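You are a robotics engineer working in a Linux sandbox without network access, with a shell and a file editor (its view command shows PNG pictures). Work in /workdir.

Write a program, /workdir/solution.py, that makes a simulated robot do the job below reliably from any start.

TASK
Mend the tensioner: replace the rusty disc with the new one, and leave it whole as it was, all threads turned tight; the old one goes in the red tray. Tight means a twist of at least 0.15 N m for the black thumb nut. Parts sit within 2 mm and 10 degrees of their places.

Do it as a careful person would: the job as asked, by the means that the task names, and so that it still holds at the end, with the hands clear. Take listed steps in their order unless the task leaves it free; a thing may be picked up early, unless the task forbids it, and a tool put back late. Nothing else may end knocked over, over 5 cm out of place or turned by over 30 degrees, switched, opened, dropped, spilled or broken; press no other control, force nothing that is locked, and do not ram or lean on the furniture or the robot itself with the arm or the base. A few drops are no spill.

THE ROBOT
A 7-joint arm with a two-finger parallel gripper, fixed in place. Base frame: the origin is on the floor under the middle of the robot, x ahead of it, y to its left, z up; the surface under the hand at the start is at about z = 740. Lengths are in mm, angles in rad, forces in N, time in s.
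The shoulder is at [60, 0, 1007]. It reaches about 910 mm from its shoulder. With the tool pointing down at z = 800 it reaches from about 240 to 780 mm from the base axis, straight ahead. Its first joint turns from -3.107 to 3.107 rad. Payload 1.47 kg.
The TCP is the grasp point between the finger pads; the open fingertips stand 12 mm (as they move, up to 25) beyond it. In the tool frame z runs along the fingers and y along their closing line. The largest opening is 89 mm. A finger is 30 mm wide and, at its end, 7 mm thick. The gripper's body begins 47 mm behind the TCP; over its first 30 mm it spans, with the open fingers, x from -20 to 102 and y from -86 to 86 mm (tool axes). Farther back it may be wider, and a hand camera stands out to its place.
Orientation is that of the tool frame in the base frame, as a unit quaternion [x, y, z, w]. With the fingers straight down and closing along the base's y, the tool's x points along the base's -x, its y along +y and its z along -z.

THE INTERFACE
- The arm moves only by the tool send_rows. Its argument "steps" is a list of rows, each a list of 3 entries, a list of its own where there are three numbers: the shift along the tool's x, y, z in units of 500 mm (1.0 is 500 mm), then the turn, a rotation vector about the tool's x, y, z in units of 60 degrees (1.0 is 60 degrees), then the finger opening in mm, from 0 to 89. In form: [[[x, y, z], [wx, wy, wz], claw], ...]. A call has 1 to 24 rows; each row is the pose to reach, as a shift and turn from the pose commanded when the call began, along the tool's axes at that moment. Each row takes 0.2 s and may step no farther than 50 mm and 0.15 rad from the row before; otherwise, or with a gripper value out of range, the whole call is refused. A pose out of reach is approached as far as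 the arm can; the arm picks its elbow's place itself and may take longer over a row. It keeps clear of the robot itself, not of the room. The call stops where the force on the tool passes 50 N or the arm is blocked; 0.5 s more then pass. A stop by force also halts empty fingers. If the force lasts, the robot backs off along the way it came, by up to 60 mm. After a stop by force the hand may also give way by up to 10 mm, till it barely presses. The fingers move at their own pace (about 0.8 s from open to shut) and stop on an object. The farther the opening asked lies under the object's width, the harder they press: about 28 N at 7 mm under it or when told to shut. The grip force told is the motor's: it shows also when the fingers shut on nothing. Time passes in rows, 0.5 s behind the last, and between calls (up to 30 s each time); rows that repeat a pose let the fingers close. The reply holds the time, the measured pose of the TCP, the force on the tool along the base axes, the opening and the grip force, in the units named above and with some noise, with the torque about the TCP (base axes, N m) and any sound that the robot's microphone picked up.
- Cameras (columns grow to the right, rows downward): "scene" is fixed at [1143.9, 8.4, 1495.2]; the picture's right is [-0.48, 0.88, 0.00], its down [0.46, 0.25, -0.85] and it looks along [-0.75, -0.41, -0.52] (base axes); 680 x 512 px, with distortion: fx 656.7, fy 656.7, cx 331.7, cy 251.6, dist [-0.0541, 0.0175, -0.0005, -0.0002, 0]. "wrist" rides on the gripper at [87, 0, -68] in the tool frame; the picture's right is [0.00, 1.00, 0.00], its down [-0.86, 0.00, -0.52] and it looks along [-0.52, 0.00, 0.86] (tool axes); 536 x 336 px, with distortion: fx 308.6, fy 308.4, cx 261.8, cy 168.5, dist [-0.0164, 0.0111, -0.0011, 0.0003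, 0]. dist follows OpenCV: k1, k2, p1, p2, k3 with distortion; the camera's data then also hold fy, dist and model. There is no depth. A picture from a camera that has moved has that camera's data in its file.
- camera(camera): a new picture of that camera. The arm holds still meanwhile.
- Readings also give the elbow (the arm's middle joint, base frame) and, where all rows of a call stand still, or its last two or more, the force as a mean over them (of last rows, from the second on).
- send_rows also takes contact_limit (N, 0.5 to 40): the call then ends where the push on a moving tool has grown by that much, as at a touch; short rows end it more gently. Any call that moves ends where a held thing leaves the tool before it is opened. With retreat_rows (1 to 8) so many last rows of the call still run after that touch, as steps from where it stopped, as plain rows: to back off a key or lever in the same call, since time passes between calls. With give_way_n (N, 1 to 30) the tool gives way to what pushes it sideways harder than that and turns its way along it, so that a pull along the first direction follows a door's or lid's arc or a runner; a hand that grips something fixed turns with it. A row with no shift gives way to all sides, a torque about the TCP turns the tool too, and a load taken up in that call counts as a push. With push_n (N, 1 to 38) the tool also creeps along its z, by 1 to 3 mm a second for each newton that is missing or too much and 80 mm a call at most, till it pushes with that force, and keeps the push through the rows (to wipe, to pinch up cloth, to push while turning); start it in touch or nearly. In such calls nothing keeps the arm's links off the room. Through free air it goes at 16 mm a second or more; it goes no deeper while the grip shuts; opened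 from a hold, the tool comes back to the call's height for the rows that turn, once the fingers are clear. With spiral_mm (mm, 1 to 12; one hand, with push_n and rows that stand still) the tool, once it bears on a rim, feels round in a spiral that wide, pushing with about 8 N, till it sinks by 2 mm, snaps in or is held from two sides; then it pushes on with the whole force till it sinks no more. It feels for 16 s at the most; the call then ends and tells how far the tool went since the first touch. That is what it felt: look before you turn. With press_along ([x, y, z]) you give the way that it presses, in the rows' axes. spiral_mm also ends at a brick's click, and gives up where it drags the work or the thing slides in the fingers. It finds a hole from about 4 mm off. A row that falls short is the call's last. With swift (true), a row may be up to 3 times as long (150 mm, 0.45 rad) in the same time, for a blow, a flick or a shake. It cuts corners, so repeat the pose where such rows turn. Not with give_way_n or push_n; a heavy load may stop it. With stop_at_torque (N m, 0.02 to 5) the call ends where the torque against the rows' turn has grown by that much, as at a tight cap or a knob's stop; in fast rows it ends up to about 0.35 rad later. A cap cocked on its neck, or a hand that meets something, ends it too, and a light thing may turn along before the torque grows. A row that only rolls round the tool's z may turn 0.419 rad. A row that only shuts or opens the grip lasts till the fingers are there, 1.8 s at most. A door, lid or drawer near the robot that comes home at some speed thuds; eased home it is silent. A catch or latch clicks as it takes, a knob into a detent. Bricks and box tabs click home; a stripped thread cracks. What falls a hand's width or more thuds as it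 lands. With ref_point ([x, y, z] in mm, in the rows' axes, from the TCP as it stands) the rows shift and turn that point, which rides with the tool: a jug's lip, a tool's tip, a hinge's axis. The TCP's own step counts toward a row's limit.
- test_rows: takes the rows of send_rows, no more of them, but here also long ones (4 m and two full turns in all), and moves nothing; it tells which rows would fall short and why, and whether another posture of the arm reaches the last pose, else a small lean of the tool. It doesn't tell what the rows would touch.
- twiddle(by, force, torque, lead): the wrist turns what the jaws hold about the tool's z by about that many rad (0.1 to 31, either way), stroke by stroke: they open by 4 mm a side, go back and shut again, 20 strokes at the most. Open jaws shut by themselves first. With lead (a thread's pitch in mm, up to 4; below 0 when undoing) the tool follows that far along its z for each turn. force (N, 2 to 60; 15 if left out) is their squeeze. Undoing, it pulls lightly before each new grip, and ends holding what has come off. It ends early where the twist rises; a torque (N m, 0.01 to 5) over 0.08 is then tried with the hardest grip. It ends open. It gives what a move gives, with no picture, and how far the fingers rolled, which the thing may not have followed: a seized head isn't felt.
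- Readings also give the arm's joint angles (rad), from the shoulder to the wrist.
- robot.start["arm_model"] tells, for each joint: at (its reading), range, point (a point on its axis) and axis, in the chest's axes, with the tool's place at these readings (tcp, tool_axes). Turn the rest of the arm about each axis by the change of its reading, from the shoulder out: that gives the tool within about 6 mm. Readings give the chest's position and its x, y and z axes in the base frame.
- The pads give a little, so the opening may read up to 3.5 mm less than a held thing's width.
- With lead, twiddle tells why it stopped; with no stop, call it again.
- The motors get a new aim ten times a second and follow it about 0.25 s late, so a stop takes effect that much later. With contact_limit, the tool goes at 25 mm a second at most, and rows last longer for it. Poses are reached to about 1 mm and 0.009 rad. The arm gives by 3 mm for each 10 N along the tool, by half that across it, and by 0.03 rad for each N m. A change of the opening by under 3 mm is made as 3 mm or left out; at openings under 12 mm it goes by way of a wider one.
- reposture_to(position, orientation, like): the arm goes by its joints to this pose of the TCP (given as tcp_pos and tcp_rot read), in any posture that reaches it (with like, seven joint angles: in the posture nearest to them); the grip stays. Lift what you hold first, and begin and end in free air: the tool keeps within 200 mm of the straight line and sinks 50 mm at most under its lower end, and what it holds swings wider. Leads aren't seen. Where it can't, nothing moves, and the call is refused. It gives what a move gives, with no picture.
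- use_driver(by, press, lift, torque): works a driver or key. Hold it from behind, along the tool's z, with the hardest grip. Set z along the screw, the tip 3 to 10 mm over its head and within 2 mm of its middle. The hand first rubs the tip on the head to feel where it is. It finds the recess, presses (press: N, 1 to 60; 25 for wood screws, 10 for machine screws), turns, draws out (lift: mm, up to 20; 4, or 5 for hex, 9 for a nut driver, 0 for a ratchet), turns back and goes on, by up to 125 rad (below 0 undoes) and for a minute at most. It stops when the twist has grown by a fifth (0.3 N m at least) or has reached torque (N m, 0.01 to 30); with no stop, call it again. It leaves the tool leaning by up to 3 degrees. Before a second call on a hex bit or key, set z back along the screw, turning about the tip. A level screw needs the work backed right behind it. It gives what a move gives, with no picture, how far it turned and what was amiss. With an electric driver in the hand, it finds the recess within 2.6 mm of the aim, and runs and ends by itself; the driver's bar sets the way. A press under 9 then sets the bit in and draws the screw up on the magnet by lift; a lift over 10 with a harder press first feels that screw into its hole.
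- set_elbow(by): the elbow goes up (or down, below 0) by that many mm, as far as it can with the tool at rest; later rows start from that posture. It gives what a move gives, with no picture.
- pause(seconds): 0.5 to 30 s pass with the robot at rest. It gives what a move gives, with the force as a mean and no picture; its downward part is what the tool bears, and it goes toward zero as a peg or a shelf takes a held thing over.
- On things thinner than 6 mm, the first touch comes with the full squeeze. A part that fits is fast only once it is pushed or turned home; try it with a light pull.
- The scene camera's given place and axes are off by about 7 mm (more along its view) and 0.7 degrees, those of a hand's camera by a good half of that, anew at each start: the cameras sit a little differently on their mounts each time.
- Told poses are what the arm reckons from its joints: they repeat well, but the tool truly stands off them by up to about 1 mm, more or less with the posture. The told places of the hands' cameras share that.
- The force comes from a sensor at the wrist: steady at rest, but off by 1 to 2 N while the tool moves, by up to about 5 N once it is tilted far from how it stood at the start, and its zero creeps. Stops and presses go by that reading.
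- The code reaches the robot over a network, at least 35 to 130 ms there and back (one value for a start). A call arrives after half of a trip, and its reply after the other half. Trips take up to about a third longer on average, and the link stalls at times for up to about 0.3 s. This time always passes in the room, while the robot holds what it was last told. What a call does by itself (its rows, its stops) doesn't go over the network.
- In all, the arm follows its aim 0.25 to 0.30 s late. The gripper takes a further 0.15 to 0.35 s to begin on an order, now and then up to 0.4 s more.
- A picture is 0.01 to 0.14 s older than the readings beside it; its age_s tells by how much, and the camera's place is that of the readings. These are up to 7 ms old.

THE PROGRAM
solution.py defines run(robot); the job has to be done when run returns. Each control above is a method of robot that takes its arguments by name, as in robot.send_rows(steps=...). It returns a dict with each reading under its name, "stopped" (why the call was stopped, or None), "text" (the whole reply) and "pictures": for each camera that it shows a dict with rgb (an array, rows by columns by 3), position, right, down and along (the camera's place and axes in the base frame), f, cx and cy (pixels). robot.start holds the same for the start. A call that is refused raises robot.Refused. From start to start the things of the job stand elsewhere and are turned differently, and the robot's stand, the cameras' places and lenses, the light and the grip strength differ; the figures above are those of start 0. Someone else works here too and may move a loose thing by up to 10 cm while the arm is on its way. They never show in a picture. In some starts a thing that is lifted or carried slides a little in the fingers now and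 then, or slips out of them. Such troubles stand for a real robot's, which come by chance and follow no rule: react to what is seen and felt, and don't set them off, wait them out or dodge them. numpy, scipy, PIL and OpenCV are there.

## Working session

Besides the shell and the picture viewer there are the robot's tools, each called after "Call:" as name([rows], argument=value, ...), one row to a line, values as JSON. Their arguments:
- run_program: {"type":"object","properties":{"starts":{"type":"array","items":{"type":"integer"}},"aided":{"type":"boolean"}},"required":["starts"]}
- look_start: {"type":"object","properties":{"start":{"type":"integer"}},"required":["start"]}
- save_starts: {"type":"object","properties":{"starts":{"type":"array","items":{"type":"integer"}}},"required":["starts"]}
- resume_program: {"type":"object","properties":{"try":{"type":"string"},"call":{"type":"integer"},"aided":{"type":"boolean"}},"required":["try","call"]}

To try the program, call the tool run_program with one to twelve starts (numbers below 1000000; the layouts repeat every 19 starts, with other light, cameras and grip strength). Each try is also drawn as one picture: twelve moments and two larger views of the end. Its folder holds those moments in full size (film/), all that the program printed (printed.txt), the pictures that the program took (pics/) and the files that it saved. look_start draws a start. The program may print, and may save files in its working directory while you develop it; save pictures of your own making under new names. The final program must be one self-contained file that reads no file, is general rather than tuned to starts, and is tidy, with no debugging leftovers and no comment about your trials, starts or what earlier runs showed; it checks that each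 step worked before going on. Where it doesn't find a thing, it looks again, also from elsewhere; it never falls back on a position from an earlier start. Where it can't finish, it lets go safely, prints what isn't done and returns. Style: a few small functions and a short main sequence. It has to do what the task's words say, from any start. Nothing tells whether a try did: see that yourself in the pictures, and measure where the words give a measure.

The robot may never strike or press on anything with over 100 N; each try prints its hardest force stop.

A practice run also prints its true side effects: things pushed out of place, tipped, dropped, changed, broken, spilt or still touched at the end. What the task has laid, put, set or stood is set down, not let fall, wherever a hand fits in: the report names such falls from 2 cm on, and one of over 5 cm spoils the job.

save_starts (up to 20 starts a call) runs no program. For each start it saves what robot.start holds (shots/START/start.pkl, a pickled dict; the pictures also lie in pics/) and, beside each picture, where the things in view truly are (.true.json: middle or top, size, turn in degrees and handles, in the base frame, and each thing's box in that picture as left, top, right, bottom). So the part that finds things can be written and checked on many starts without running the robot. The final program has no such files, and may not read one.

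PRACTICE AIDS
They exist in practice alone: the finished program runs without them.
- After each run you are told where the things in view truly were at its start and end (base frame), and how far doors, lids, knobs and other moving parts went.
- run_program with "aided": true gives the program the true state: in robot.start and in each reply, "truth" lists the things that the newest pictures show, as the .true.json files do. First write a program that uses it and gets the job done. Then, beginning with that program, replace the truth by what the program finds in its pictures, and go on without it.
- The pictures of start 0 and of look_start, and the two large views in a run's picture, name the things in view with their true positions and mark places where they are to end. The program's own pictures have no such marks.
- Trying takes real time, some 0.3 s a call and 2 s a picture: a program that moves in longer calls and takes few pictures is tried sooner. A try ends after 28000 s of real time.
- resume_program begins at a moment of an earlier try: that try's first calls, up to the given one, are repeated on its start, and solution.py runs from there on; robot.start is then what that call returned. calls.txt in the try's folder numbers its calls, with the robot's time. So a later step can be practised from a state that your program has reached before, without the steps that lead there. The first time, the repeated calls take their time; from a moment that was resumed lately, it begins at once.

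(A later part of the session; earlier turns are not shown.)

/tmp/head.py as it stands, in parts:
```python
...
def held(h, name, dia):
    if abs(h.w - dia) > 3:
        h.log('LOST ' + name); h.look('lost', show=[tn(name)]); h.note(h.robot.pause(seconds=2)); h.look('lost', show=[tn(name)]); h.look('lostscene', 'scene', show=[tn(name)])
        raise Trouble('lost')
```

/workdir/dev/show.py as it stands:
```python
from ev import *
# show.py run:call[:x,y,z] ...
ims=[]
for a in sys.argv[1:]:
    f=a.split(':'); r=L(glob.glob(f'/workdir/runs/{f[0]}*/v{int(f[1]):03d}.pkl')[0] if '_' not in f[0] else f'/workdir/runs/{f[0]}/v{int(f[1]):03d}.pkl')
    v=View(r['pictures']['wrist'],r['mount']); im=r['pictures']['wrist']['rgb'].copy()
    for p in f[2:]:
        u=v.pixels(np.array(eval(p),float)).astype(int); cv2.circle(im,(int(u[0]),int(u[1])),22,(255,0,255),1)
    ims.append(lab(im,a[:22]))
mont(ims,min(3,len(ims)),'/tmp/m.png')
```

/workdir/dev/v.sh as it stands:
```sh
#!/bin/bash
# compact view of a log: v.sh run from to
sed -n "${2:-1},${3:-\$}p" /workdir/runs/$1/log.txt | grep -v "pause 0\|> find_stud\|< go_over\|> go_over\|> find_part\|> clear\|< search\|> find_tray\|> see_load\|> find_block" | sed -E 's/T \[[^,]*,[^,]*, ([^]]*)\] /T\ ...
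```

Call:
run_program(starts=[43,44,45,46,47,48,49,50,51,52,53,54], aided=true)

```text
start 43: the program ran to its end; ended at 532 s after 341 calls; force stops 0; side effects: none; picture: runs/016_start43/film.png
truly, at the start (base frame, mm): green service block middle [502.0, 175.0, 791.0], turned -66.0 degrees; disc middle [472.0, 316.0, 760.0], turned 89.0 degrees; disc middle [502.0, 175.0, 804.0], turned -66.0 degrees; brass pressure washer middle [502.0, 175.0, 810.0], turned -66.0 degrees; cone spring middle [502.0, 175.0, 822.0], turned -66.0 degrees; black thumb nut middle [502.0, 175.0, 837.0], turned -66.0 degrees; rusty disc middle [502.0, 175.0, 800.0], turned -66.0 degrees; red tray top [524.0, -9.0, 744.0], turned -98.0 degrees; red tray middle [524.0, -9.0, 751.0], turned -98.0 degrees
truly, at the end (base frame, mm): green service block middle [502.0, 175.0, 791.0], turned -66.0 degrees; disc middle [502.0, 175.0, 800.0], turned -39.0 degrees; disc middle [502.0, 176.0, 804.0], turned -67.0 degrees; brass pressure washer middle [502.0, 176.0, 810.0], turned -51.0 degrees; cone spring middle [502.0, 176.0, 822.0], turned -66.0 degrees; black thumb nut middle [502.0, 175.0, 837.0], turned 147.0 degrees; rusty disc middle [526.0, -10.0, 746.0], turned -89.0 degrees; red tray top [524.0, -9.0, 744.0], turned -98.0 degrees; red tray middle [524.0, -9.0, 751.0], turned -98.0 degrees; peg board middle [503.0, 375.0, 752.0], turned -91.0 degrees; tensioner leaflet middle [775.0, 228.0, 873.0], turned -108.0 degrees

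start 44: the program ran to its end; ended at 514 s after 337 calls; force stops 0; side effects: none; picture: runs/016_start44/film.png
truly, at the start (base frame, mm): green service block middle [556.0, 282.0, 791.0], turned -138.0 degrees; disc middle [463.0, 423.0, 760.0], turned 101.0 degrees; disc middle [556.0, 282.0, 804.0], turned -138.0 degrees; brass pressure washer middle [556.0, 282.0, 810.0], turned -138.0 degrees; cone spring middle [556.0, 282.0, 822.0], turned -138.0 degrees; black thumb nut middle [556.0, 282.0, 837.0], turned -138.0 degrees; rusty disc middle [556.0, 282.0, 800.0], turned -138.0 degrees; red tray top [521.0, 124.0, 744.0], turned -71.0 degrees; red tray middle [521.0, 124.0, 751.0], turned -71.0 degrees; yellow t-shirt middle [622.0, -194.0, 748.0], its own corners (two of the hem, then the upper outer ends) [[688.0, -73.0, 742.0], [681.0, -74.0, 756.0], [759.0, -174.0, 749.0], [768.0, -185.0, 750.0]], the middle of its top edge [526.0, -97.0, 763.0], 32% lying open
truly, at the end (base frame, mm): green service block middle [556.0, 281.0, 791.0], turned -138.0 degrees; disc middle [556.0, 282.0, 800.0], turned 134.0 degrees; disc middle [556.0, 282.0, 804.0], turned -137.0 degrees; brass pressure washer middle [556.0, 281.0, 810.0], turned -138.0 degrees; cone spring middle [556.0, 281.0, 822.0], turned -138.0 degrees; black thumb nut middle [556.0, 281.0, 837.0], turned 41.0 degrees; rusty disc middle [521.0, 123.0, 746.0], turned -151.0 degrees; red tray top [521.0, 124.0, 744.0], turned -71.0 degrees; red tray middle [521.0, 124.0, 751.0], turned -71.0 degrees; peg board middle [481.0, 488.0, 752.0], turned -79.0 degrees; tensioner leaflet middle [795.0, 254.0, 873.0], turned -84.0 degrees

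start 45: the program ran to its end; ended at 510 s after 338 calls; force stops 0; side effects: none; picture: runs/016_start45/film.png
truly, at the start (base frame, mm): green service block middle [623.0, 146.0, 791.0], turned -104.0 degrees; disc middle [531.0, 345.0, 760.0], turned 69.0 degrees; disc middle [623.0, 146.0, 804.0], turned -104.0 degrees; brass pressure washer middle [623.0, 146.0, 810.0], turned -104.0 degrees; cone spring middle [623.0, 146.0, 822.0], turned -104.0 degrees; black thumb nut middle [623.0, 146.0, 837.0], turned -104.0 degrees; rusty disc middle [623.0, 146.0, 800.0], turned -104.0 degrees; red tray top [551.0, -34.0, 744.0], turned -69.0 degrees; red tray middle [551.0, -34.0, 751.0], turned -69.0 degrees; yellow t-shirt middle [672.0, -294.0, 748.0], its own corners (two of the hem, then the upper outer ends) [[738.0, -173.0, 742.0], [731.0, -174.0, 756.0], [809.0, -274.0, 749.0], [818.0, -285.0, 750.0]], the middle of its top edge [576.0, -196.0, 763.0], 32% lying open
truly, at the end (base frame, mm): green service block middle [623.0, 146.0, 791.0], turned -104.0 degrees; disc middle [623.0, 147.0, 800.0], turned 130.0 degrees; disc middle [622.0, 147.0, 804.0], turned -104.0 degrees; brass pressure washer middle [623.0, 146.0, 810.0], turned -104.0 degrees; cone spring middle [623.0, 146.0, 822.0], turned -104.0 degrees; black thumb nut middle [623.0, 146.0, 837.0], turned 123.0 degrees; rusty disc middle [552.0, -35.0, 746.0], turned -122.0 degrees; red tray top [551.0, -34.0, 744.0], turned -69.0 degrees; red tray middle [551.0, -34.0, 751.0], turned -69.0 degrees; tensioner leaflet middle [827.0, 69.0, 873.0], turned -87.0 degrees; peg board middle [581.0, 391.0, 752.0], turned -111.0 degrees

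start 46: the program ran to its end; ended at 492 s after 344 calls; force stops 0; side effects: none; picture: runs/016_start46/film.png
truly, at the start (base frame, mm): green service block middle [488.0, 252.0, 791.0], turned -121.0 degrees; disc middle [580.0, 421.0, 760.0], turned 99.0 degrees; disc middle [488.0, 252.0, 804.0], turned -121.0 degrees; brass pressure washer middle [488.0, 252.0, 810.0], turned -121.0 degrees; cone spring middle [488.0, 252.0, 822.0], turned -121.0 degrees; black thumb nut middle [488.0, 252.0, 837.0], turned -121.0 degrees; rusty disc middle [488.0, 252.0, 800.0], turned -121.0 degrees; red tray top [616.0, 63.0, 744.0], turned -74.0 degrees; peg board middle [600.0, 485.0, 752.0], turned -81.0 degrees
truly, at the end (base frame, mm): green service block middle [489.0, 252.0, 791.0], turned -121.0 degrees; disc middle [488.0, 252.0, 800.0], turned 140.0 degrees; disc middle [488.0, 253.0, 804.0], turned -120.0 degrees; brass pressure washer middle [488.0, 252.0, 810.0], turned -106.0 degrees; cone spring middle [489.0, 252.0, 822.0], turned -116.0 degrees; black thumb nut middle [424.0, 262.0, 747.0], turned 157.0 degrees; rusty disc middle [618.0, 62.0, 746.0], turned -145.0 degrees; red tray top [616.0, 63.0, 744.0], turned -74.0 degrees; red tray middle [616.0, 63.0, 751.0], turned -74.0 degrees; peg board middle [600.0, 485.0, 752.0], turned -81.0 degrees
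Stopped: the thumb nut is not between the fingers. Not done: start the nut on its thread, run it down, tighten it, check the height of the stack.

start 47: the program ran to its end; ended at 522 s after 352 calls; force stops 0; side effects: none; picture: runs/016_start47/film.png
truly, at the start (base frame, mm): green service block middle [514.0, 371.0, 791.0], turned -89.0 degrees; disc middle [614.0, 476.0, 760.0], turned 95.0 degrees; disc middle [514.0, 371.0, 804.0], turned -89.0 degrees; brass pressure washer middle [514.0, 371.0, 810.0], turned -89.0 degrees; cone spring middle [514.0, 371.0, 822.0], turned -89.0 degrees; black thumb nut middle [514.0, 371.0, 837.0], turned -89.0 degrees; rusty disc middle [514.0, 371.0, 800.0], turned -89.0 degrees; red tray top [614.0, 124.0, 744.0], turned -66.0 degrees; red tray middle [614.0, 124.0, 751.0], turned -66.0 degrees
truly, at the end (base frame, mm): green service block middle [514.0, 371.0, 791.0], turned -89.0 degrees; disc middle [515.0, 370.0, 800.0], turned 47.0 degrees; disc middle [514.0, 371.0, 804.0], turned -90.0 degrees; brass pressure washer middle [515.0, 371.0, 810.0], turned -77.0 degrees; cone spring middle [514.0, 370.0, 822.0], turned -90.0 degrees; black thumb nut middle [514.0, 371.0, 837.0], turned 111.0 degrees; rusty disc middle [615.0, 122.0, 746.0], turned -117.0 degrees; red tray top [614.0, 124.0, 744.0], turned -66.0 degrees; red tray middle [614.0, 124.0, 751.0], turned -66.0 degrees; peg board middle [638.0, 539.0, 752.0], turned -84.0 degrees

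start 48: the program ran to its end; ended at 551 s after 342 calls; force stops 0; side effects: none; picture: runs/016_start48/film.png
truly, at the start (base frame, mm): green service block middle [639.0, 301.0, 791.0], turned -84.0 degrees; disc middle [661.0, 426.0, 760.0], turned 80.0 degrees; disc middle [639.0, 301.0, 804.0], turned -84.0 degrees; brass pressure washer middle [639.0, 301.0, 810.0], turned -84.0 degrees; cone spring middle [639.0, 301.0, 822.0], turned -84.0 degrees; black thumb nut middle [639.0, 301.0, 837.0], turned -84.0 degrees; rusty disc middle [639.0, 301.0, 800.0], turned -84.0 degrees; red tray top [672.0, 98.0, 744.0], turned -67.0 degrees; red tray middle [672.0, 98.0, 751.0], turned -67.0 degrees; yellow t-shirt middle [772.0, -194.0, 748.0], its own corners (two of the hem, then the upper outer ends) [[838.0, -73.0, 742.0], [831.0, -74.0, 756.0], [909.0, -174.0, 749.0], [918.0, -185.0, 750.0]], the middle of its top edge [676.0, -96.0, 763.0], 32% lying open
truly, at the end (base frame, mm): green service block middle [639.0, 301.0, 791.0], turned -84.0 degrees; disc middle [640.0, 301.0, 800.0], turned 26.0 degrees; disc middle [639.0, 301.0, 804.0], turned -84.0 degrees; brass pressure washer middle [639.0, 301.0, 810.0], turned -84.0 degrees; cone spring middle [640.0, 300.0, 822.0], turned -84.0 degrees; black thumb nut middle [639.0, 301.0, 837.0], turned 126.0 degrees; rusty disc middle [673.0, 97.0, 746.0], turned -103.0 degrees; red tray top [672.0, 98.0, 744.0], turned -67.0 degrees; red tray middle [672.0, 98.0, 751.0], turned -67.0 degrees; peg board middle [701.0, 480.0, 752.0], turned -100.0 degrees; tensioner leaflet middle [929.0, 324.0, 873.0], turned -100.0 degrees

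start 49: the program ran to its end; ended at 564 s after 360 calls; force stops 0; side effects: none; picture: runs/016_start49/film.png
truly, at the start (base frame, mm): green service block middle [475.0, 316.0, 791.0], turned -123.0 degrees; disc middle [485.0, 441.0, 760.0], turned 87.0 degrees; disc middle [475.0, 316.0, 804.0], turned -123.0 degrees; brass pressure washer middle [475.0, 316.0, 810.0], turned -123.0 degrees; cone spring middle [475.0, 316.0, 822.0], turned -123.0 degrees; black thumb nut middle [475.0, 316.0, 837.0], turned -123.0 degrees; rusty disc middle [475.0, 316.0, 800.0], turned -123.0 degrees; red tray top [503.0, 62.0, 744.0], turned -99.0 degrees; peg board middle [519.0, 499.0, 752.0], turned -93.0 degrees; red tray middle [503.0, 62.0, 751.0], turned -99.0 degrees; tensioner leaflet middle [770.0, 293.0, 873.0], turned -86.0 degrees
truly, at the end (base frame, mm): green service block middle [475.0, 316.0, 791.0], turned -123.0 degrees; disc middle [475.0, 316.0, 800.0], turned 143.0 degrees; disc middle [475.0, 316.0, 804.0], turned -124.0 degrees; brass pressure washer middle [475.0, 316.0, 810.0], turned -127.0 degrees; cone spring middle [475.0, 316.0, 822.0], turned -123.0 degrees; black thumb nut middle [475.0, 316.0, 837.0], turned -44.0 degrees; rusty disc middle [504.0, 63.0, 746.0], turned -154.0 degrees; red tray top [503.0, 62.0, 744.0], turned -99.0 degrees; red tray middle [503.0, 62.0, 751.0], turned -99.0 degrees; peg board middle [519.0, 499.0, 752.0], turned -93.0 degrees; tensioner leaflet middle [770.0, 293.0, 873.0], turned -86.0 degrees

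start 50: the program ran to its end; ended at 519 s after 354 calls; force stops 0; side effects: none; picture: runs/016_start50/film.png
truly, at the start (base frame, mm): green service block middle [588.0, 226.0, 791.0], turned -101.0 degrees; disc middle [517.0, 366.0, 760.0], turned 111.0 degrees; disc middle [588.0, 226.0, 804.0], turned -101.0 degrees; brass pressure washer middle [588.0, 226.0, 810.0], turned -101.0 degrees; cone spring middle [588.0, 226.0, 822.0], turned -101.0 degrees; black thumb nut middle [588.0, 226.0, 837.0], turned -101.0 degrees; rusty disc middle [588.0, 226.0, 800.0], turned -101.0 degrees; red tray top [500.0, 46.0, 744.0], turned -92.0 degrees; red tray middle [500.0, 46.0, 751.0], turned -92.0 degrees; tensioner leaflet middle [780.0, 170.0, 873.0], turned -97.0 degrees
truly, at the end (base frame, mm): green service block middle [588.0, 226.0, 791.0], turned -101.0 degrees; disc middle [589.0, 226.0, 800.0], turned 145.0 degrees; disc middle [588.0, 226.0, 804.0], turned -105.0 degrees; brass pressure washer middle [589.0, 225.0, 810.0], turned -70.0 degrees; cone spring middle [589.0, 226.0, 822.0], turned -102.0 degrees; black thumb nut middle [588.0, 226.0, 837.0], turned 81.0 degrees; rusty disc middle [499.0, 46.0, 746.0], turned -120.0 degrees; red tray top [500.0, 46.0, 744.0], turned -92.0 degrees; red tray middle [500.0, 46.0, 751.0], turned -92.0 degrees; peg board middle [524.0, 432.0, 752.0], turned -69.0 degrees; tensioner leaflet middle [780.0, 170.0, 873.0], turned -97.0 degrees

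start 51: the program ran to its end; ended at 507 s after 338 calls; force stops 0; side effects: none; picture: runs/016_start51/film.png
truly, at the start (base frame, mm): green service block middle [651.0, 191.0, 791.0], turned -64.0 degrees; disc middle [626.0, 325.0, 760.0], turned 100.0 degrees; disc middle [651.0, 191.0, 804.0], turned -64.0 degrees; brass pressure washer middle [651.0, 191.0, 810.0], turned -64.0 degrees; cone spring middle [651.0, 191.0, 822.0], turned -64.0 degrees; black thumb nut middle [651.0, 191.0, 837.0], turned -64.0 degrees; rusty disc middle [651.0, 191.0, 800.0], turned -64.0 degrees; red tray top [581.0, 11.0, 744.0], turned -112.0 degrees
truly, at the end (base frame, mm): green service block middle [652.0, 191.0, 791.0], turned -64.0 degrees; disc middle [652.0, 191.0, 800.0], turned 138.0 degrees; disc middle [651.0, 192.0, 804.0], turned -64.0 degrees; brass pressure washer middle [652.0, 191.0, 810.0], turned -31.0 degrees; cone spring middle [652.0, 192.0, 822.0], turned -64.0 degrees; black thumb nut middle [652.0, 191.0, 837.0], turned 147.0 degrees; rusty disc middle [582.0, 10.0, 746.0], turned -81.0 degrees; red tray top [581.0, 11.0, 744.0], turned -112.0 degrees; red tray middle [581.0, 11.0, 751.0], turned -112.0 degrees; peg board middle [645.0, 389.0, 752.0], turned -80.0 degrees; tensioner leaflet middle [908.0, 160.0, 873.0], turned -78.0 degrees

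start 52: the program ran to its end; ended at 528 s after 340 calls; force stops 0; side effects: none; picture: runs/016_start52/film.png
truly, at the start (base frame, mm): green service block middle [599.0, 339.0, 791.0], turned -134.0 degrees; disc middle [570.0, 469.0, 760.0], turned 101.0 degrees; disc middle [599.0, 339.0, 804.0], turned -134.0 degrees; brass pressure washer middle [599.0, 339.0, 810.0], turned -134.0 degrees; cone spring middle [599.0, 339.0, 822.0], turned -134.0 degrees; black thumb nut middle [599.0, 339.0, 837.0], turned -134.0 degrees; rusty disc middle [599.0, 339.0, 800.0], turned -134.0 degrees; red tray top [594.0, 112.0, 744.0], turned -92.0 degrees
truly, at the end (base frame, mm): green service block middle [599.0, 339.0, 791.0], turned -134.0 degrees; disc middle [599.0, 340.0, 800.0], turned 91.0 degrees; disc middle [599.0, 339.0, 804.0], turned -134.0 degrees; brass pressure washer middle [599.0, 339.0, 810.0], turned -134.0 degrees; cone spring middle [599.0, 339.0, 822.0], turned -133.0 degrees; black thumb nut middle [599.0, 339.0, 837.0], turned 45.0 degrees; rusty disc middle [596.0, 110.0, 746.0], turned -153.0 degrees; red tray top [594.0, 112.0, 744.0], turned -92.0 degrees; red tray middle [594.0, 112.0, 751.0], turned -92.0 degrees; peg board middle [588.0, 534.0, 752.0], turned -79.0 degrees; tensioner leaflet middle [850.0, 283.0, 873.0], turned -99.0 degrees

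start 53: the program ran to its end; ended at 509 s after 340 calls; force stops 0; side effects: none; picture: runs/016_start53/film.png
truly, at the start (base frame, mm): green service block middle [656.0, 196.0, 791.0], turned -89.0 degrees; disc middle [614.0, 366.0, 760.0], turned 81.0 degrees; disc middle [656.0, 196.0, 804.0], turned -89.0 degrees; brass pressure washer middle [656.0, 196.0, 810.0], turned -89.0 degrees; cone spring middle [656.0, 196.0, 822.0], turned -89.0 degrees; black thumb nut middle [656.0, 196.0, 837.0], turned -89.0 degrees; rusty disc middle [656.0, 196.0, 800.0], turned -89.0 degrees; red tray top [690.0, 13.0, 744.0], turned -75.0 degrees
truly, at the end (base frame, mm): green service block middle [656.0, 196.0, 791.0], turned -89.0 degrees; disc middle [655.0, 196.0, 800.0], turned -47.0 degrees; disc middle [656.0, 197.0, 804.0], turned -89.0 degrees; brass pressure washer middle [656.0, 197.0, 810.0], turned -89.0 degrees; cone spring middle [655.0, 197.0, 822.0], turned -89.0 degrees; black thumb nut middle [656.0, 196.0, 837.0], turned 118.0 degrees; rusty disc middle [691.0, 12.0, 746.0], turned -107.0 degrees; red tray top [690.0, 13.0, 744.0], turned -75.0 degrees; red tray middle [690.0, 13.0, 751.0], turned -75.0 degrees; peg board middle [652.0, 421.0, 752.0], turned -99.0 degrees; tensioner leaflet middle [925.0, 225.0, 873.0], turned -105.0 degrees

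start 54: the program ran to its end; ended at 406 s after 292 calls; force stops 0; side effects: none; picture: runs/016_start54/film.png
truly, at the start (base frame, mm): green service block middle [195.0, -468.0, 791.0], turned 135.0 degrees; disc middle [388.0, -473.0, 760.0], turned 0.0 degrees; disc middle [195.0, -468.0, 804.0], turned 135.0 degrees; brass pressure washer middle [195.0, -468.0, 810.0], turned 135.0 degrees; cone spring middle [195.0, -468.0, 822.0], turned 135.0 degrees; black thumb nut middle [195.0, -468.0, 837.0], turned 135.0 degrees; rusty disc middle [195.0, -468.0, 800.0], turned 135.0 degrees; red tray top [28.0, -479.0, 744.0], turned -161.0 degrees; peg board middle [448.0, -503.0, 752.0], turned -180.0 degrees
truly, at the end (base frame, mm): green service block middle [195.0, -468.0, 791.0], turned 135.0 degrees; disc middle [195.0, -468.0, 800.0], turned 30.0 degrees; disc middle [91.0, -406.0, 742.0], turned 92.0 degrees; brass pressure washer middle [263.0, -357.0, 744.0], turned -85.0 degrees; cone spring middle [203.0, -336.0, 748.0], turned 142.0 degrees; black thumb nut middle [139.0, -349.0, 747.0], turned -14.0 degrees; rusty disc middle [27.0, -482.0, 746.0], turned 118.0 degrees; red tray top [28.0, -479.0, 744.0], turned -161.0 degrees; red tray middle [28.0, -479.0, 751.0], turned -161.0 degrees; tensioner leaflet middle [190.0, -713.0, 873.0], turned -173.0 degrees; peg board middle [448.0, -503.0, 752.0], turned -180.0 degrees
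Stopped: the upper disc was not found. Not done: put on the upper disc, put on the brass washer, put on the cone spring, put on the thumb nut, start the nut on its thread, run it down, tighten it, check the height of the stack.
```

```bash
cd /workdir; grep -n "^ *[0-9.]* *!" runs/016_*/log.txt | sed -E 's/ +/ /g' | cut -c1-150; echo; n=$(grep -n "> bring thumb nut" runs/016_start46/log.txt | tail -1 | cut -d: -f1); W=170 dev/v.sh 016_start46 $n
```

```text
runs/016_start46/log.txt:415: 346.9 ! go_over_stud Missed the cone spring has slipped
runs/016_start46/log.txt:416: 346.9 ! put_on Missed the cone spring has slipped
runs/016_start46/log.txt:621: 488.1 ! regrip_nut Unfinished the thumb nut is not between the fingers
runs/016_start46/log.txt:622: 488.1 ! start_thread Unfinished the thumb nut is not between the fingers
runs/016_start47/log.txt:366: 309.6 ! pick_up Missed 
runs/016_start49/log.txt:192: 183.2 ! set_down Missed the brass washer has slipped
runs/016_start49/log.txt:193: 183.2 ! park Missed the brass washer has slipped
runs/016_start50/log.txt:224: 199.1 ! set_down Missed the upper disc has slipped
runs/016_start50/log.txt:225: 199.1 ! park Missed the upper disc has slipped
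runs/016_start54/log.txt:205: 179.3 ! set_down Missed the brass washer has slipped
runs/016_start54/log.txt:206: 179.3 ! park Missed the brass washer has slipped
runs/016_start54/log.txt:387: 321.2 ! go_over_stud Missed the upper disc has slipped
runs/016_start54/log.txt:388: 321.2 ! put_on Missed the upper disc has slipped
runs/016_start54/log.txt:552: 403.8 ! locate Unfinished the upper disc was not found
runs/016_start54/log.txt:553: 403.8 ! pick_up Unfinished the upper disc was not found
runs/016_start54/log.txt:554: 403.8 ! bring Unfinished the upper disc was not found

 377.4 > bring thumb nut
 377.4 > pick_up thumb nut 0
 377.4 > locate thumb nut [402.2 156.3 740.2] ()
 378.8 #255 4 p [488.5 252. 889.3] F [-0.4 0.1 0.2] T-0.01 w 30.4 
 380.2 #256 3 p [402. 156. 914.7] F [-0.4 0.3 0.4] T-0.02 w 88.7 
 381.2 #258 camera
 381.2 < find_part [402.4 156.1 740.2] 
 381.2 < locate . 
 381.2 < clear_rolls (2.30,2.01,-2.01,-1.72,-2.30,1.72,1.44,1.15) 
 384.4 #259 12 p [401.9 156.4 914.7] F [-0.8 0.2 0.4] T-0.01 w 88.7 
 385.7 #260 1 p [402.1 156.2 889.6] F [-0.5 0.3 0.1] T-0.01 w 36.8 
 387.1 #261 4 p [401.7 156.4 809.8] F [-0.3 0.3 0.5] T-0.01 w 36.8 
 388.1 #263 camera
 388.1 < find_part [402.9 156.4 740.2] 
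 389.1 #264 1 p [402.4 156.2 805. ] F [-0.3 0.2 0.4] T-0.01 w 36.8 
 391.5 #265 9 c3 p [402.7 156.7 770.2] F [-0.7 0.4 0.4] T-0.01 w 36.8 
 393.3 #266 6 c3 p [402.8 156.2 764.4] F [-0.4 0.4 0.9] T-0.01 w 36.8 STOP6
 394.2 #267 1 p [402.8 156. 765.3] F [-0.3 0.2 0.4] T-0.01 w 36.8 
 394.2 > grip thumb nut [402.9 156.4 740.2]
 395.6 #268 1 p [402.8 155.9 765.3] F [-0.4 0.2 0.3] T-0.01 w 26.1 
 395.6 hold thumb nut [402.9 156.4 740.2] offset [-0.4 0. 25.1]
 398.9 #269 13 c12 p [402.4 156.7 814.9] F [-0.2 0.3 -0.1] T-0.01 w 26.1 
 398.9 > put_on thumb nut
 400.5 #270 5 p [402.7 156.3 890.7] F [-0.2 0.3 0. ] T-0.01 w 26.1 
 405.7 #271 23 p [403.1 156.9 890.3] F [-0.3 0.2 0.1] T-0.01 w 25.5 
 409.0 #272 13 p [402.7 156.8 890.3] F [-0.1 0. 0.3] T-0.01 w 25.5 
 410.8 #273 6 p [488.4 252.9 890.2] F [-0.4 0.1 -0.1] T-0.01 w 25.5 
 411.9 #275 camera ('black', [489.0, 252.0, 875.0], 2, -11)
 411.9 inhand black [-0.4 -0.2 -2.9] tilt 2
 411.9 < find_stud [489.3 252.4 740.2] 
 411.9 hold thumb nut [493.2 251.4 865.1] offset [-5.1 0.5 25.1]
 411.9 > slide_on thumb nut [0. 0. 0.]
 413.1 #276 2 p [483.4 253.1 870.2] F [-0.4 0.2 0. ] T-0.01 w 25.5 
 415.0 #277 7 c5 p [484. 253.4 864. ] F [-0.1 0.4 0.7] T-0.01 w 25.5 STOP7
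 417.0 #278 7 p [486.7 256.4 864. ] F [-0.3 -0.3 4.3] T-0.01 w 25.5 
 418.2 #279 3 c5 p [486.5 256.4 864.1] F [-0.3 -0.1 1.2] T-0.01 w 25.5 STOP3
 420.2 #280 7 p [484.5 253.3 864.1] F [-0.8 -0.4 4.7] T-0.02 w 25.5 
 421.5 #281 3 c5 p [484.2 253.4 864.2] F [-0.4 0.3 1.4] T-0.01 w 25.5 STOP3
 422.3 #282 1 p [484.5 253.5 864.1] F [-0.1 0.3 2.6] T-0.01 w 25.5 
 422.3 < slide_on False 
 423.2 #283 2 p [483.9 253.4 889.9] F [-0.2 0.3 -0.4] T-0.01 w 25.5 
 424.1 #284 1 p [483.8 253.6 889.7] F [-0.5 0.2 -0.4] T-0.01 w 25.5 
 425.1 #286 camera ('black', [484.0, 253.0, 875.0], 2, -11)
 425.1 inhand black [ 4.8 -1. -3.4] tilt 2
 425.1 < find_stud [489.3 252.3 740.2] 
 425.1 hold thumb nut [489.1 252.2 864.6] offset [-5.3 0.3 25.1]
 425.1 > slide_on thumb nut [0. 0. 0.]
 426.4 #287 2 p [483.4 253.7 869.6] F [-0.3 0.2 0.2] T-0.01 w 25.5 
 428.2 #288 7 c5 p [483.8 254.1 864.2] F [-0.2 0.1 0.9] T-0.01 w 25.5 STOP6
 430.2 #289 7 p [486.9 256.8 864.2] F [-0.1 0.2 4.4] T-0.01 w 25.5 
 431.4 #290 3 c5 p [486.9 256.8 864.2] F [-0.6 0.1 1.4] T-0.01 w 25.5 STOP3
 433.4 #291 7 p [484. 253.8 864. ] F [0.4 1. 3.5] T-0.01 w 25.5 
 434.5 #292 3 c5 p [483.8 253.6 864.1] F [-0.6 0. 1.3] T-0.01 w 25.5 STOP3
 435.3 #293 1 p [484.1 253.8 864. ] F [0.2 0.3 2.5] T-0.01 w 25.5 
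 435.3 < slide_on False 
 436.3 #294 2 p [483.5 253. 890. ] F [-0.3 -0.2 0.3] T-0.01 w 25.5 
 437.1 #295 1 p [483.4 253.1 889.8] F [-0.2 -0.2 0.2] T-0.01 w 25.5 
 438.2 #297 camera
 438.2 inhand black [ 4.8 -0.1 -3.3] tilt 2
 438.2 < find_stud [489.3 252.3 740.2] 
 438.2 hold thumb nut [488.3 251.9 864.7] offset [-4.9 0.4 25.1]
 438.2 > slide_on thumb nut [1.8 0. 0. ]
 439.3 #298 2 p [485.8 252.8 870. ] F [-0.3 0. 0. ] T-0.01 w 25.5 
 440.9 #299 7 c5 p [485.9 252.9 864. ] F [ 0.7 -0.2 0.7] T-0.01 w 25.5 STOP6
 442.9 #300 7 p [488.9 254.7 863.9] F [ 0.4 -2.9 2.8] T0.0 w 25.5 
 444.2 #301 3 c5 p [488.5 254.8 863.9] F [-0.5 -2.4 2. ] T-0.01 w 25.5 STOP3
 446.2 #302 7 p [486. 253.4 863.9] F [0.5 0.8 4.4] T-0.01 w 25.5 
 447.3 #303 3 c5 p [485.8 253.3 864. ] F [-0.4 0.1 1.6] T-0.01 w 25.5 STOP3
 448.1 #304 1 p [486. 253.4 864. ] F [-1.2 -0.6 4.4] T-0.02 w 25.5 
 448.1 < slide_on False 
 449.1 #305 2 p [485.9 253.1 890.4] F [0. 0. 0.4] T-0.01 w 25.5 
 449.9 #306 1 p [484.5 252.9 890.1] F [0. 0. 0.2] T-0.01 w 25.5 
 450.9 #308 camera ('black', [485.0, 253.0, 875.0], 2, -11)
 450.9 inhand black [ 4.5 -0.2 -3. ] tilt 2
 450.9 < find_stud [489.3 252.4 740.2] 
 450.9 hold thumb nut [489.9 252.1 865. ] offset [-5.4 0.9 25.1]
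 450.9 > slide_on thumb nut [0.6 1.7 0. ]
 452.0 #309 2 p [484. 254.4 869.9] F [-0.1 -0.1 0.1] T-0.01 w 25.5 
 453.6 #310 7 c5 p [484.5 254.4 864.3] F [-0.2 0.1 0.8] T-0.01 w 25.5 STOP5
 455.6 #311 7 p [486.6 258.2 864.1] F [ 0. -0.3 4.3] T-0.01 w 25.5 
 456.8 #312 3 c5 p [486.6 258.1 864.1] F [-0.2 -0.2 0.9] T-0.01 w 25.5 STOP3
 458.8 #313 7 p [484.2 254.4 864. ] F [-0.7 -0.8 4.7] T-0.02 w 25.5 
 460.1 #314 3 c5 p [484. 254.2 864.1] F [-0.3 -0.5 1.6] T-0.01 w 25.5 STOP3
 460.9 #315 1 p [484.4 254.5 864. ] F [-1.1 -0.5 4.3] T-0.01 w 25.5 
 460.9 < slide_on False 
 462.0 #316 2 p [483.8 254.3 890.3] F [0.1 0. 0.3] T-0.01 w 25.5 
 462.8 #317 1 p [484.1 252.9 890.6] F [-0.1 -0.1 0.2] T-0.01 w 25.5 
 463.9 #319 camera
 463.9 inhand black [ 5.4 -0.9 -2.6] tilt 2
 463.9 < find_stud [489.2 252.3 740.2] 
 463.9 hold thumb nut [488.9 252.2 865.4] offset [-4.8 0.8 25.1]
 463.9 > slide_on thumb nut [-1.5 1.1 0. ]
 465.0 #320 2 p [482.8 253.5 870. ] F [0.3 0.2 0.2] T-0.01 w 25.5 
 466.6 #321 7 c5 p [483. 253.4 864.2] F [-0.2 0.2 0.6] T-0.01 w 25.5 STOP5
 468.6 #322 7 p [484.8 257. 864.2] F [-0.3 -0.3 4.2] T-0.01 w 25.5 
 469.8 #323 3 c5 p [484.6 257.1 864.2] F [-0.1 -0.4 1.6] T-0.01 w 25.5 STOP3
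 471.8 #324 7 p [483. 254. 863.8] F [-0.5 -0.9 4.6] T-0.02 w 25.5 
 473.1 #325 3 c5 p [482.8 254.1 863.9] F [-0.5 -0.2 1.7] T-0.01 w 25.5 STOP3
 473.9 #326 1 p [483.2 254.2 863.8] F [0.1 0.6 4. ] T-0.01 w 25.5 
 473.9 < slide_on False 
 474.9 #327 2 p [482.7 253.7 890.7] F [0. 0.2 0. ] T-0.01 w 25.5 
 475.7 #328 1 p [484.3 252.6 890.5] F [0. 0. 0.1] T-0.01 w 25.5 
 476.7 #330 camera ('black', [485.0, 253.0, 876.0], 2, -11)
 476.7 inhand black [ 4. -0.3 -3.6] tilt 2
 476.7 < find_stud [489.3 252.3 740.2] 
 476.7 hold thumb nut [489.4 251.6 865.4] offset [-5.4 0.5 25.1]
 476.7 > slide_on thumb nut [-1.5 -1.1 0. ]
 477.8 #331 2 p [482. 251.6 870.7] F [-0.3 -0.1 -0.2] T0.0 w 25.5 
 479.9 #332 7 c5 p [482.4 252.5 862.6] F [-0.3 0.1 0.7] T-0.01 w 25.5 STOP7
 479.9 < slide_on True 
 481.2 #333 1 p [482.4 252.5 862.5] F [-0.2 0.3 0.2] T-0.01 w 37.1 
 481.2 > start_thread 
 482.2 #334 2 p [482.1 252.4 889.9] F [-0.2 0.3 0.1] T-0.01 w 37.1 
 483.0 #335 1 p [489.2 251.8 889.4] F [-0.1 0.3 0.3] T0.0 w 37.1 
 484.1 #337 camera ('black', [424.0, 262.0, 747.0], 180, 157)
 484.1 < find_stud [489.1 252.4 740.2] 
 484.1 > regrip_nut 96 -2.30
 484.9 #338 1 p [489. 251.8 889.3] F [-0.2 -0. 0.1] T-0.01 w 37.1 
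 485.9 #339 2 p [488.9 252.1 862.3] F [-0.3 0.3 0.1] T-0.01 w 37.1 
 486.7 #340 1 p [488.8 252.1 862.5] F [-0.3 0.2 0.2] T-0.01 w 37.1 
 488.1 #341 1 p [488.9 252.1 862.5] F [-0.2 0.2 0.2] T-0.01 w 15.1 
 488.1 ! regrip_nut Unfinished the thumb nut is not between the fingers
 488.1 ! start_thread Unfinished the thumb nut is not between the fingers
 488.1 > withdraw 
 489.5 #342 1 p [488.9 252.1 862.5] F [-0.2 0.2 0.3] T-0.01 w 39.1 
 490.5 #343 2 p [488.4 251.7 889.5] F [-0.3 -0.4 0.4] T-0.01 w 39.1 
 492.1 #344 4 p [402.3 155.6 964.5] F [-0.1 -0.1 0.2] T0.0 w 39.7 
```

```bash
cd /workdir; n=$(grep -n "> bring upper disc" runs/016_start54/log.txt | tail -1 | cut -d: -f1); W=190 dev/v.sh 016_start54 $n | head -70; grep "< find_part\|camera" runs/016_start54/log.txt | tail -50 | sed -E 's/ +/ /g' | cut -c1-120
```

```text
 299.1 > bring upper disc
 299.1 > pick_up upper disc 0
 299.1 > locate upper disc [ 82.7 -321.6 740. ] ()
 300.7 #199 5 p [ 194.8 -467.2 889.5] F [-0.2 0.3 -0.2] T0.02 w 38.4 
 302.3 #200 5 p [ 82. -321. 914.7] F [-0.1 0.1 0.6] T0.02 w 88.9 
 303.3 #202 camera ('disc', [195.0, -468.0, 800.0], 0)
 303.3 < find_part [ 82.2 -321.2 740. ] 
 303.3 < locate . 
 303.3 < clear_rolls (-2.30,-2.01,-1.72,-1.44,-1.15,2.30,2.01,-0.86) 
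 304.9 #203 1 p [ 81.9 -321.1 889.6] F [0.3 0.3 0. ] T0.01 w 38.4 
 306.3 #204 4 p [ 82.3 -321.2 809.4] F [0.1 0.2 0.3] T0.02 w 38.4 
 307.3 #206 camera
 307.3 < find_part [ 81.6 -322. 740. ] 
 308.2 #207 1 p [ 81.1 -322.1 804.7] F [ 0. 0.3 -0.1] T0.03 w 38.4 
 310.6 #208 9 c3 p [ 80.8 -322. 770.8] F [ 0.4 -0.1 0.1] T0.02 w 38.4 
 312.4 #209 6 c3 p [ 80.6 -322.3 764.1] F [0.1 0.2 0.4] T0.02 w 38.4 STOP6
 313.2 #210 1 p [ 80.6 -322.3 764.1] F [0.1 0.4 0.3] T0.02 w 38.4 
 313.2 > grip upper disc [ 81.6 -322. 740. ]
 314.6 #211 1 p [ 80.7 -322.1 765.1] F [0.1 0.2 0. ] T0.02 w 27.7 
 314.6 hold upper disc [ 81.6 -322. 740. ] offset [ 0.6 0.6 25.1]
 317.7 #212 13 c12 p [ 81. -321.9 815.3] F [ 0. 0.2 -0.1] T0.01 w 27.7 
 317.7 > put_on upper disc
 319.5 #213 5 p [ 81.2 -322. 890.7] F [ 0.2 -0.1 0.2] T0.01 w 27.7 
 321.2 #214 8 p [ 161.2 -427.9 890.1] F [0.4 0.2 0.1] T0.02 w 16.3 stopped in row 6: the held thing left the tool; the commande heard: thud stopped in row 6: the held thing left the tool; th
 321.2 ! go_over_stud Missed the upper disc has slipped
 321.2 ! put_on Missed the upper disc has slipped
 321.2 > recover upper disc
 322.5 #215 1 p [ 161.2 -427.6 890. ] F [0.4 0.2 0.5] T0.01 w 38.4 
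 322.5 > pick_up upper disc 1
 322.5 > locate upper disc [ 162. -427.6 740. ] ()
 323.8 #216 1 p [ 161.7 -427.3 914.5] F [0.2 0.3 0.3] T0.01 w 88.9 
 324.9 #218 camera ('disc', [91.0, -406.0, 742.0], 0)
 324.9 < find_part None 
 324.9 < find_part None 
 327.3 #219 6 p [ 161.9 -427.1 964.8] F [ 0.2 0.4 -0.1] T0.01 w 88.9 
 328.4 #221 camera
 328.4 < find_part None 
 328.4 < find_part None 
 331.2 #222 8 p [ 162.1 -427.6 964.9] F [0.3 0. 0. ] T0.01 w 88.9 
 332.0 #223 1 p [ 162.1 -427.6 964.9] F [ 0.4 0.3 -0.1] T0.01 w 88.9 
 333.0 #225 camera
 333.0 < find_part None 
 333.0 < find_part None 
 334.6 #226 2 p [ 162.1 -427.6 964.7] F [0. 0.3 0.3] T0.02 w 88.9 
 335.6 #228 camera
 335.6 < find_part None 
 335.6 < find_part None 
 338.1 #229 6 p [ 162.6 -427.7 964.8] F [ 0. 0.1 -0.2] T0.02 w 88.9 
 338.9 #230 1 p [ 162.7 -427.8 964.9] F [ 0. 0.2 -0.1] T0.01 w 88.9 
 339.9 #232 camera
 339.9 < find_part None 
 339.9 < find_part None 
 342.4 #233 6 p [ 162.1 -427.8 964.6] F [ 0.2 0.1 -0.2] T0.01 w 88.9 
 343.2 #234 1 p [ 162.4 -427.5 964.7] F [ 0.1 0.2 -0.1] T0.02 w 88.9 
 344.2 #236 camera
 344.2 < find_part None 
 344.2 < find_part None 
 346.8 #237 6 p [ 194.1 -468.5 964.2] F [ 0.1 -0.1 -0.4] T0.01 w 88.9 
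 347.8 #239 camera
 347.8 < find_part None 
 347.8 < find_part None 
 350.8 #240 8 p [ 193.6 -468.6 964.5] F [ 0. -0.1 0. ] T0.02 w 88.9 
 351.6 #241 1 p [ 193.5 -468.8 964.8] F [ 0.1 0.1 -0.1] T0.02 w 88.9 
 352.6 #243 camera
 352.6 < find_part None 
 352.6 < find_part None 
 354.5 #244 2 p [ 193.7 -468.8 964.8] F [ 0.1 0.1 -0.1] T0.01 w 88.9 
 355.5 #246 camera
 355.5 < find_part None 
 355.5 < find_part None 
 339.9 < find_part None cpu 0.0
 339.9 < find_part None cpu 0.7
 344.2 #236 camera
 344.2 < find_part None cpu 0.0
 344.2 < find_part None cpu 0.8
 347.8 #239 camera
 347.8 < find_part None cpu 0.0
 347.8 < find_part None cpu 0.8
 352.6 #243 camera
 352.6 < find_part None cpu 0.0
 352.6 < find_part None cpu 0.7
 355.5 #246 camera
 355.5 < find_part None cpu 0.0
 355.5 < find_part None cpu 0.8
 359.9 #250 camera
 359.9 < find_part None cpu 0.0
 359.9 < find_part None cpu 0.7
 364.2 #254 camera
 364.2 < find_part None cpu 0.0
 364.2 < find_part None cpu 0.8
 367.8 #257 camera
 367.8 < find_part None cpu 0.0
 367.8 < find_part None cpu 0.6
 372.4 #261 camera
 372.4 < find_part None cpu 0.0
 372.4 < find_part None cpu 0.6
 375.0 #264 camera
 375.0 < find_part None cpu 0.0
 375.0 < find_part None cpu 0.6
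 379.4 #268 camera
 379.4 < find_part None cpu 0.0
 379.4 < find_part None cpu 0.7
 383.8 #272 camera
 383.8 < find_part None cpu 0.0
 383.8 < find_part None cpu 0.6
 387.4 #275 camera
 387.4 < find_part None cpu 0.0
 387.4 < find_part None cpu 0.7
 392.2 #279 camera
 392.2 < find_part None cpu 0.0
 392.2 < find_part None cpu 0.8
 395.0 #282 camera
 395.0 < find_part None cpu 0.0
 395.0 < find_part None cpu 0.6
 399.3 #286 camera
 399.3 < find_part None cpu 0.0
 399.3 < find_part None cpu 0.9
 403.8 #290 camera
 403.8 < find_part None cpu 0.0
 403.8 < find_part None cpu 0.8
```

```bash
cd /workdir; cat > dev/slips.sh <<'E'
#!/bin/bash
for f in "$@"; do
grep -n "held thing left\|heard: thud" $f/log.txt | cut -d: -f1 | while read n; do
echo "== $f  stud $(grep 'calibrate' $f/log.txt | tail -1 | grep -o '\[[^]]*\]$')"; awk -v n=$n 'NR<n && /hold /{h=$0} NR==n-1{p=$0} NR==n{print h; print p; print} NR>n && /camera \(/{print; exit}' $f/log.txt | sed -E 's/ F \[.*\] w/ w/; s/ j \[[^]]*\]//; s/ +/ /g; s/: the held.*//' | cut -c1-150
done; done
E
chmod +x dev/slips.sh; dev/slips.sh runs/01[0-9]_*
```

```text
== runs/013_start24  stud [501.5 174.2 739.6]
 283.6 hold upper disc [384.6 20.6 739.6] offset [-0.2 -0.6 25.6]
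 286.9 > go_over_stud -2.30 0.00
 288.7 #190 send_ 5 p [384.5 20.4 889.9] w 17.2 stopped in row 5
 292.6 #194 camera ('disc', [386.0, 23.0, 742.0], 180)
== runs/016_start46  stud [489.2 252.3 740.2]
 342.7 hold cone spring [457.4 123.7 740.2] offset [-0.3 0.3 25.6]
 345.9 > go_over_stud -2.30 0.00
 346.9 #232 send_ 5 p [457.7 124. 855.8] w 8.4 stopped in row 3
 351.8 #237 camera ('cone ', [456.0, 122.0, 748.0], 0)
== runs/016_start49  stud [475.9 316.3 740. ]
 177.3 hold brass washer [476. 316.3 806. ] offset [-0. 0.3 26.3]
 181.3 #116 send_ 2 p [475.7 315.8 891.7] w 22.4 
 183.2 #117 send_ 6 p [424.5 195.8 891.2] w 11.2 stopped in row 6
 187.2 #121 camera ('brass', [430.0, 206.0, 744.0], 0)
== runs/016_start50  stud [588.1 226.2 741.4]
 191.6 hold upper disc [588.1 225.9 803.4] offset [ 0.1 -0.2 24.6]
 197.5 #131 send_ 8 p [405.1 229.5 890.6] w 28.0 
 199.1 #132 send_ 5 p [404.4 229.8 790.1] w 17.1 stopped in row 5
 204.9 #137 camera ('disc', [404.0, 229.0, 742.0], 180)
== runs/016_start54  stud [ 193.7 -468.6  740. ]
 172.8 hold brass washer [ 193.7 -468.7 806. ] offset [ 0.1 -0.3 25.7]
 178.2 #117 send_ 6 p [ 263.1 -357.8 890.6] w 22.0 
 179.3 #118 send_ 5 p [ 263.2 -357.9 830.1] w 11.0 stopped in row 4
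 184.3 #123 camera ('brass', [351.0, -432.0, 744.0], 0)
== runs/016_start54  stud [ 193.7 -468.6  740. ]
 314.6 hold upper disc [ 81.6 -322. 740. ] offset [ 0.6 0.6 25.1]
 319.5 #213 send_ 5 p [ 81.2 -322. 890.7] w 27.7 
 321.2 #214 send_ 8 p [ 161.2 -427.9 890.1] w 16.3 stopped in row 6
 324.9 #218 camera ('disc', [91.0, -406.0, 742.0], 0)
```

```bash
cd /workdir; python dev/show.py 016_start46:275 016_start45:$(grep -B1 "inhand black" runs/016_start45/log.txt | grep -o "#[0-9]*" | tr -d '#' | head -1) 016_start46:337 016_start54:218 016_start54:221 016_start54:202; grep inhand runs/016_*/log.txt | awk '{gsub(/\[|\]/," "); if ($4*$4+$5*$5+$6*$6>6 || ($8>3 && $8<177)) print}' | sed -E 's/ +/ /g'; grep -h inhand runs/016_*/log.txt | sed -E 's/ +/ /g; s/\[ /[/; s/[][]//g' | awk '{if ($4*$4+$5*$5+$6*$6>5 || ($8>3 && $8<177)) print}'
```

```text
runs/016_start46/log.txt: 425.1 inhand black 4.8 -1. -3.4 tilt 2
runs/016_start46/log.txt: 438.2 inhand black 4.8 -0.1 -3.3 tilt 2
runs/016_start46/log.txt: 450.9 inhand black 4.5 -0.2 -3. tilt 2
runs/016_start46/log.txt: 463.9 inhand black 5.4 -0.9 -2.6 tilt 2
runs/016_start46/log.txt: 476.7 inhand black 4. -0.3 -3.6 tilt 2
 411.9 inhand black -0.4 -0.2 -2.9 tilt 2
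 425.1 inhand black 4.8 -1. -3.4 tilt 2
 438.2 inhand black 4.8 -0.1 -3.3 tilt 2
 450.9 inhand black 4.5 -0.2 -3.  tilt 2
 463.9 inhand black 5.4 -0.9 -2.6 tilt 2
 476.7 inhand black 4. -0.3 -3.6 tilt 2
 341.8 inhand brass -0.6 0.5 2.1 tilt 0
```

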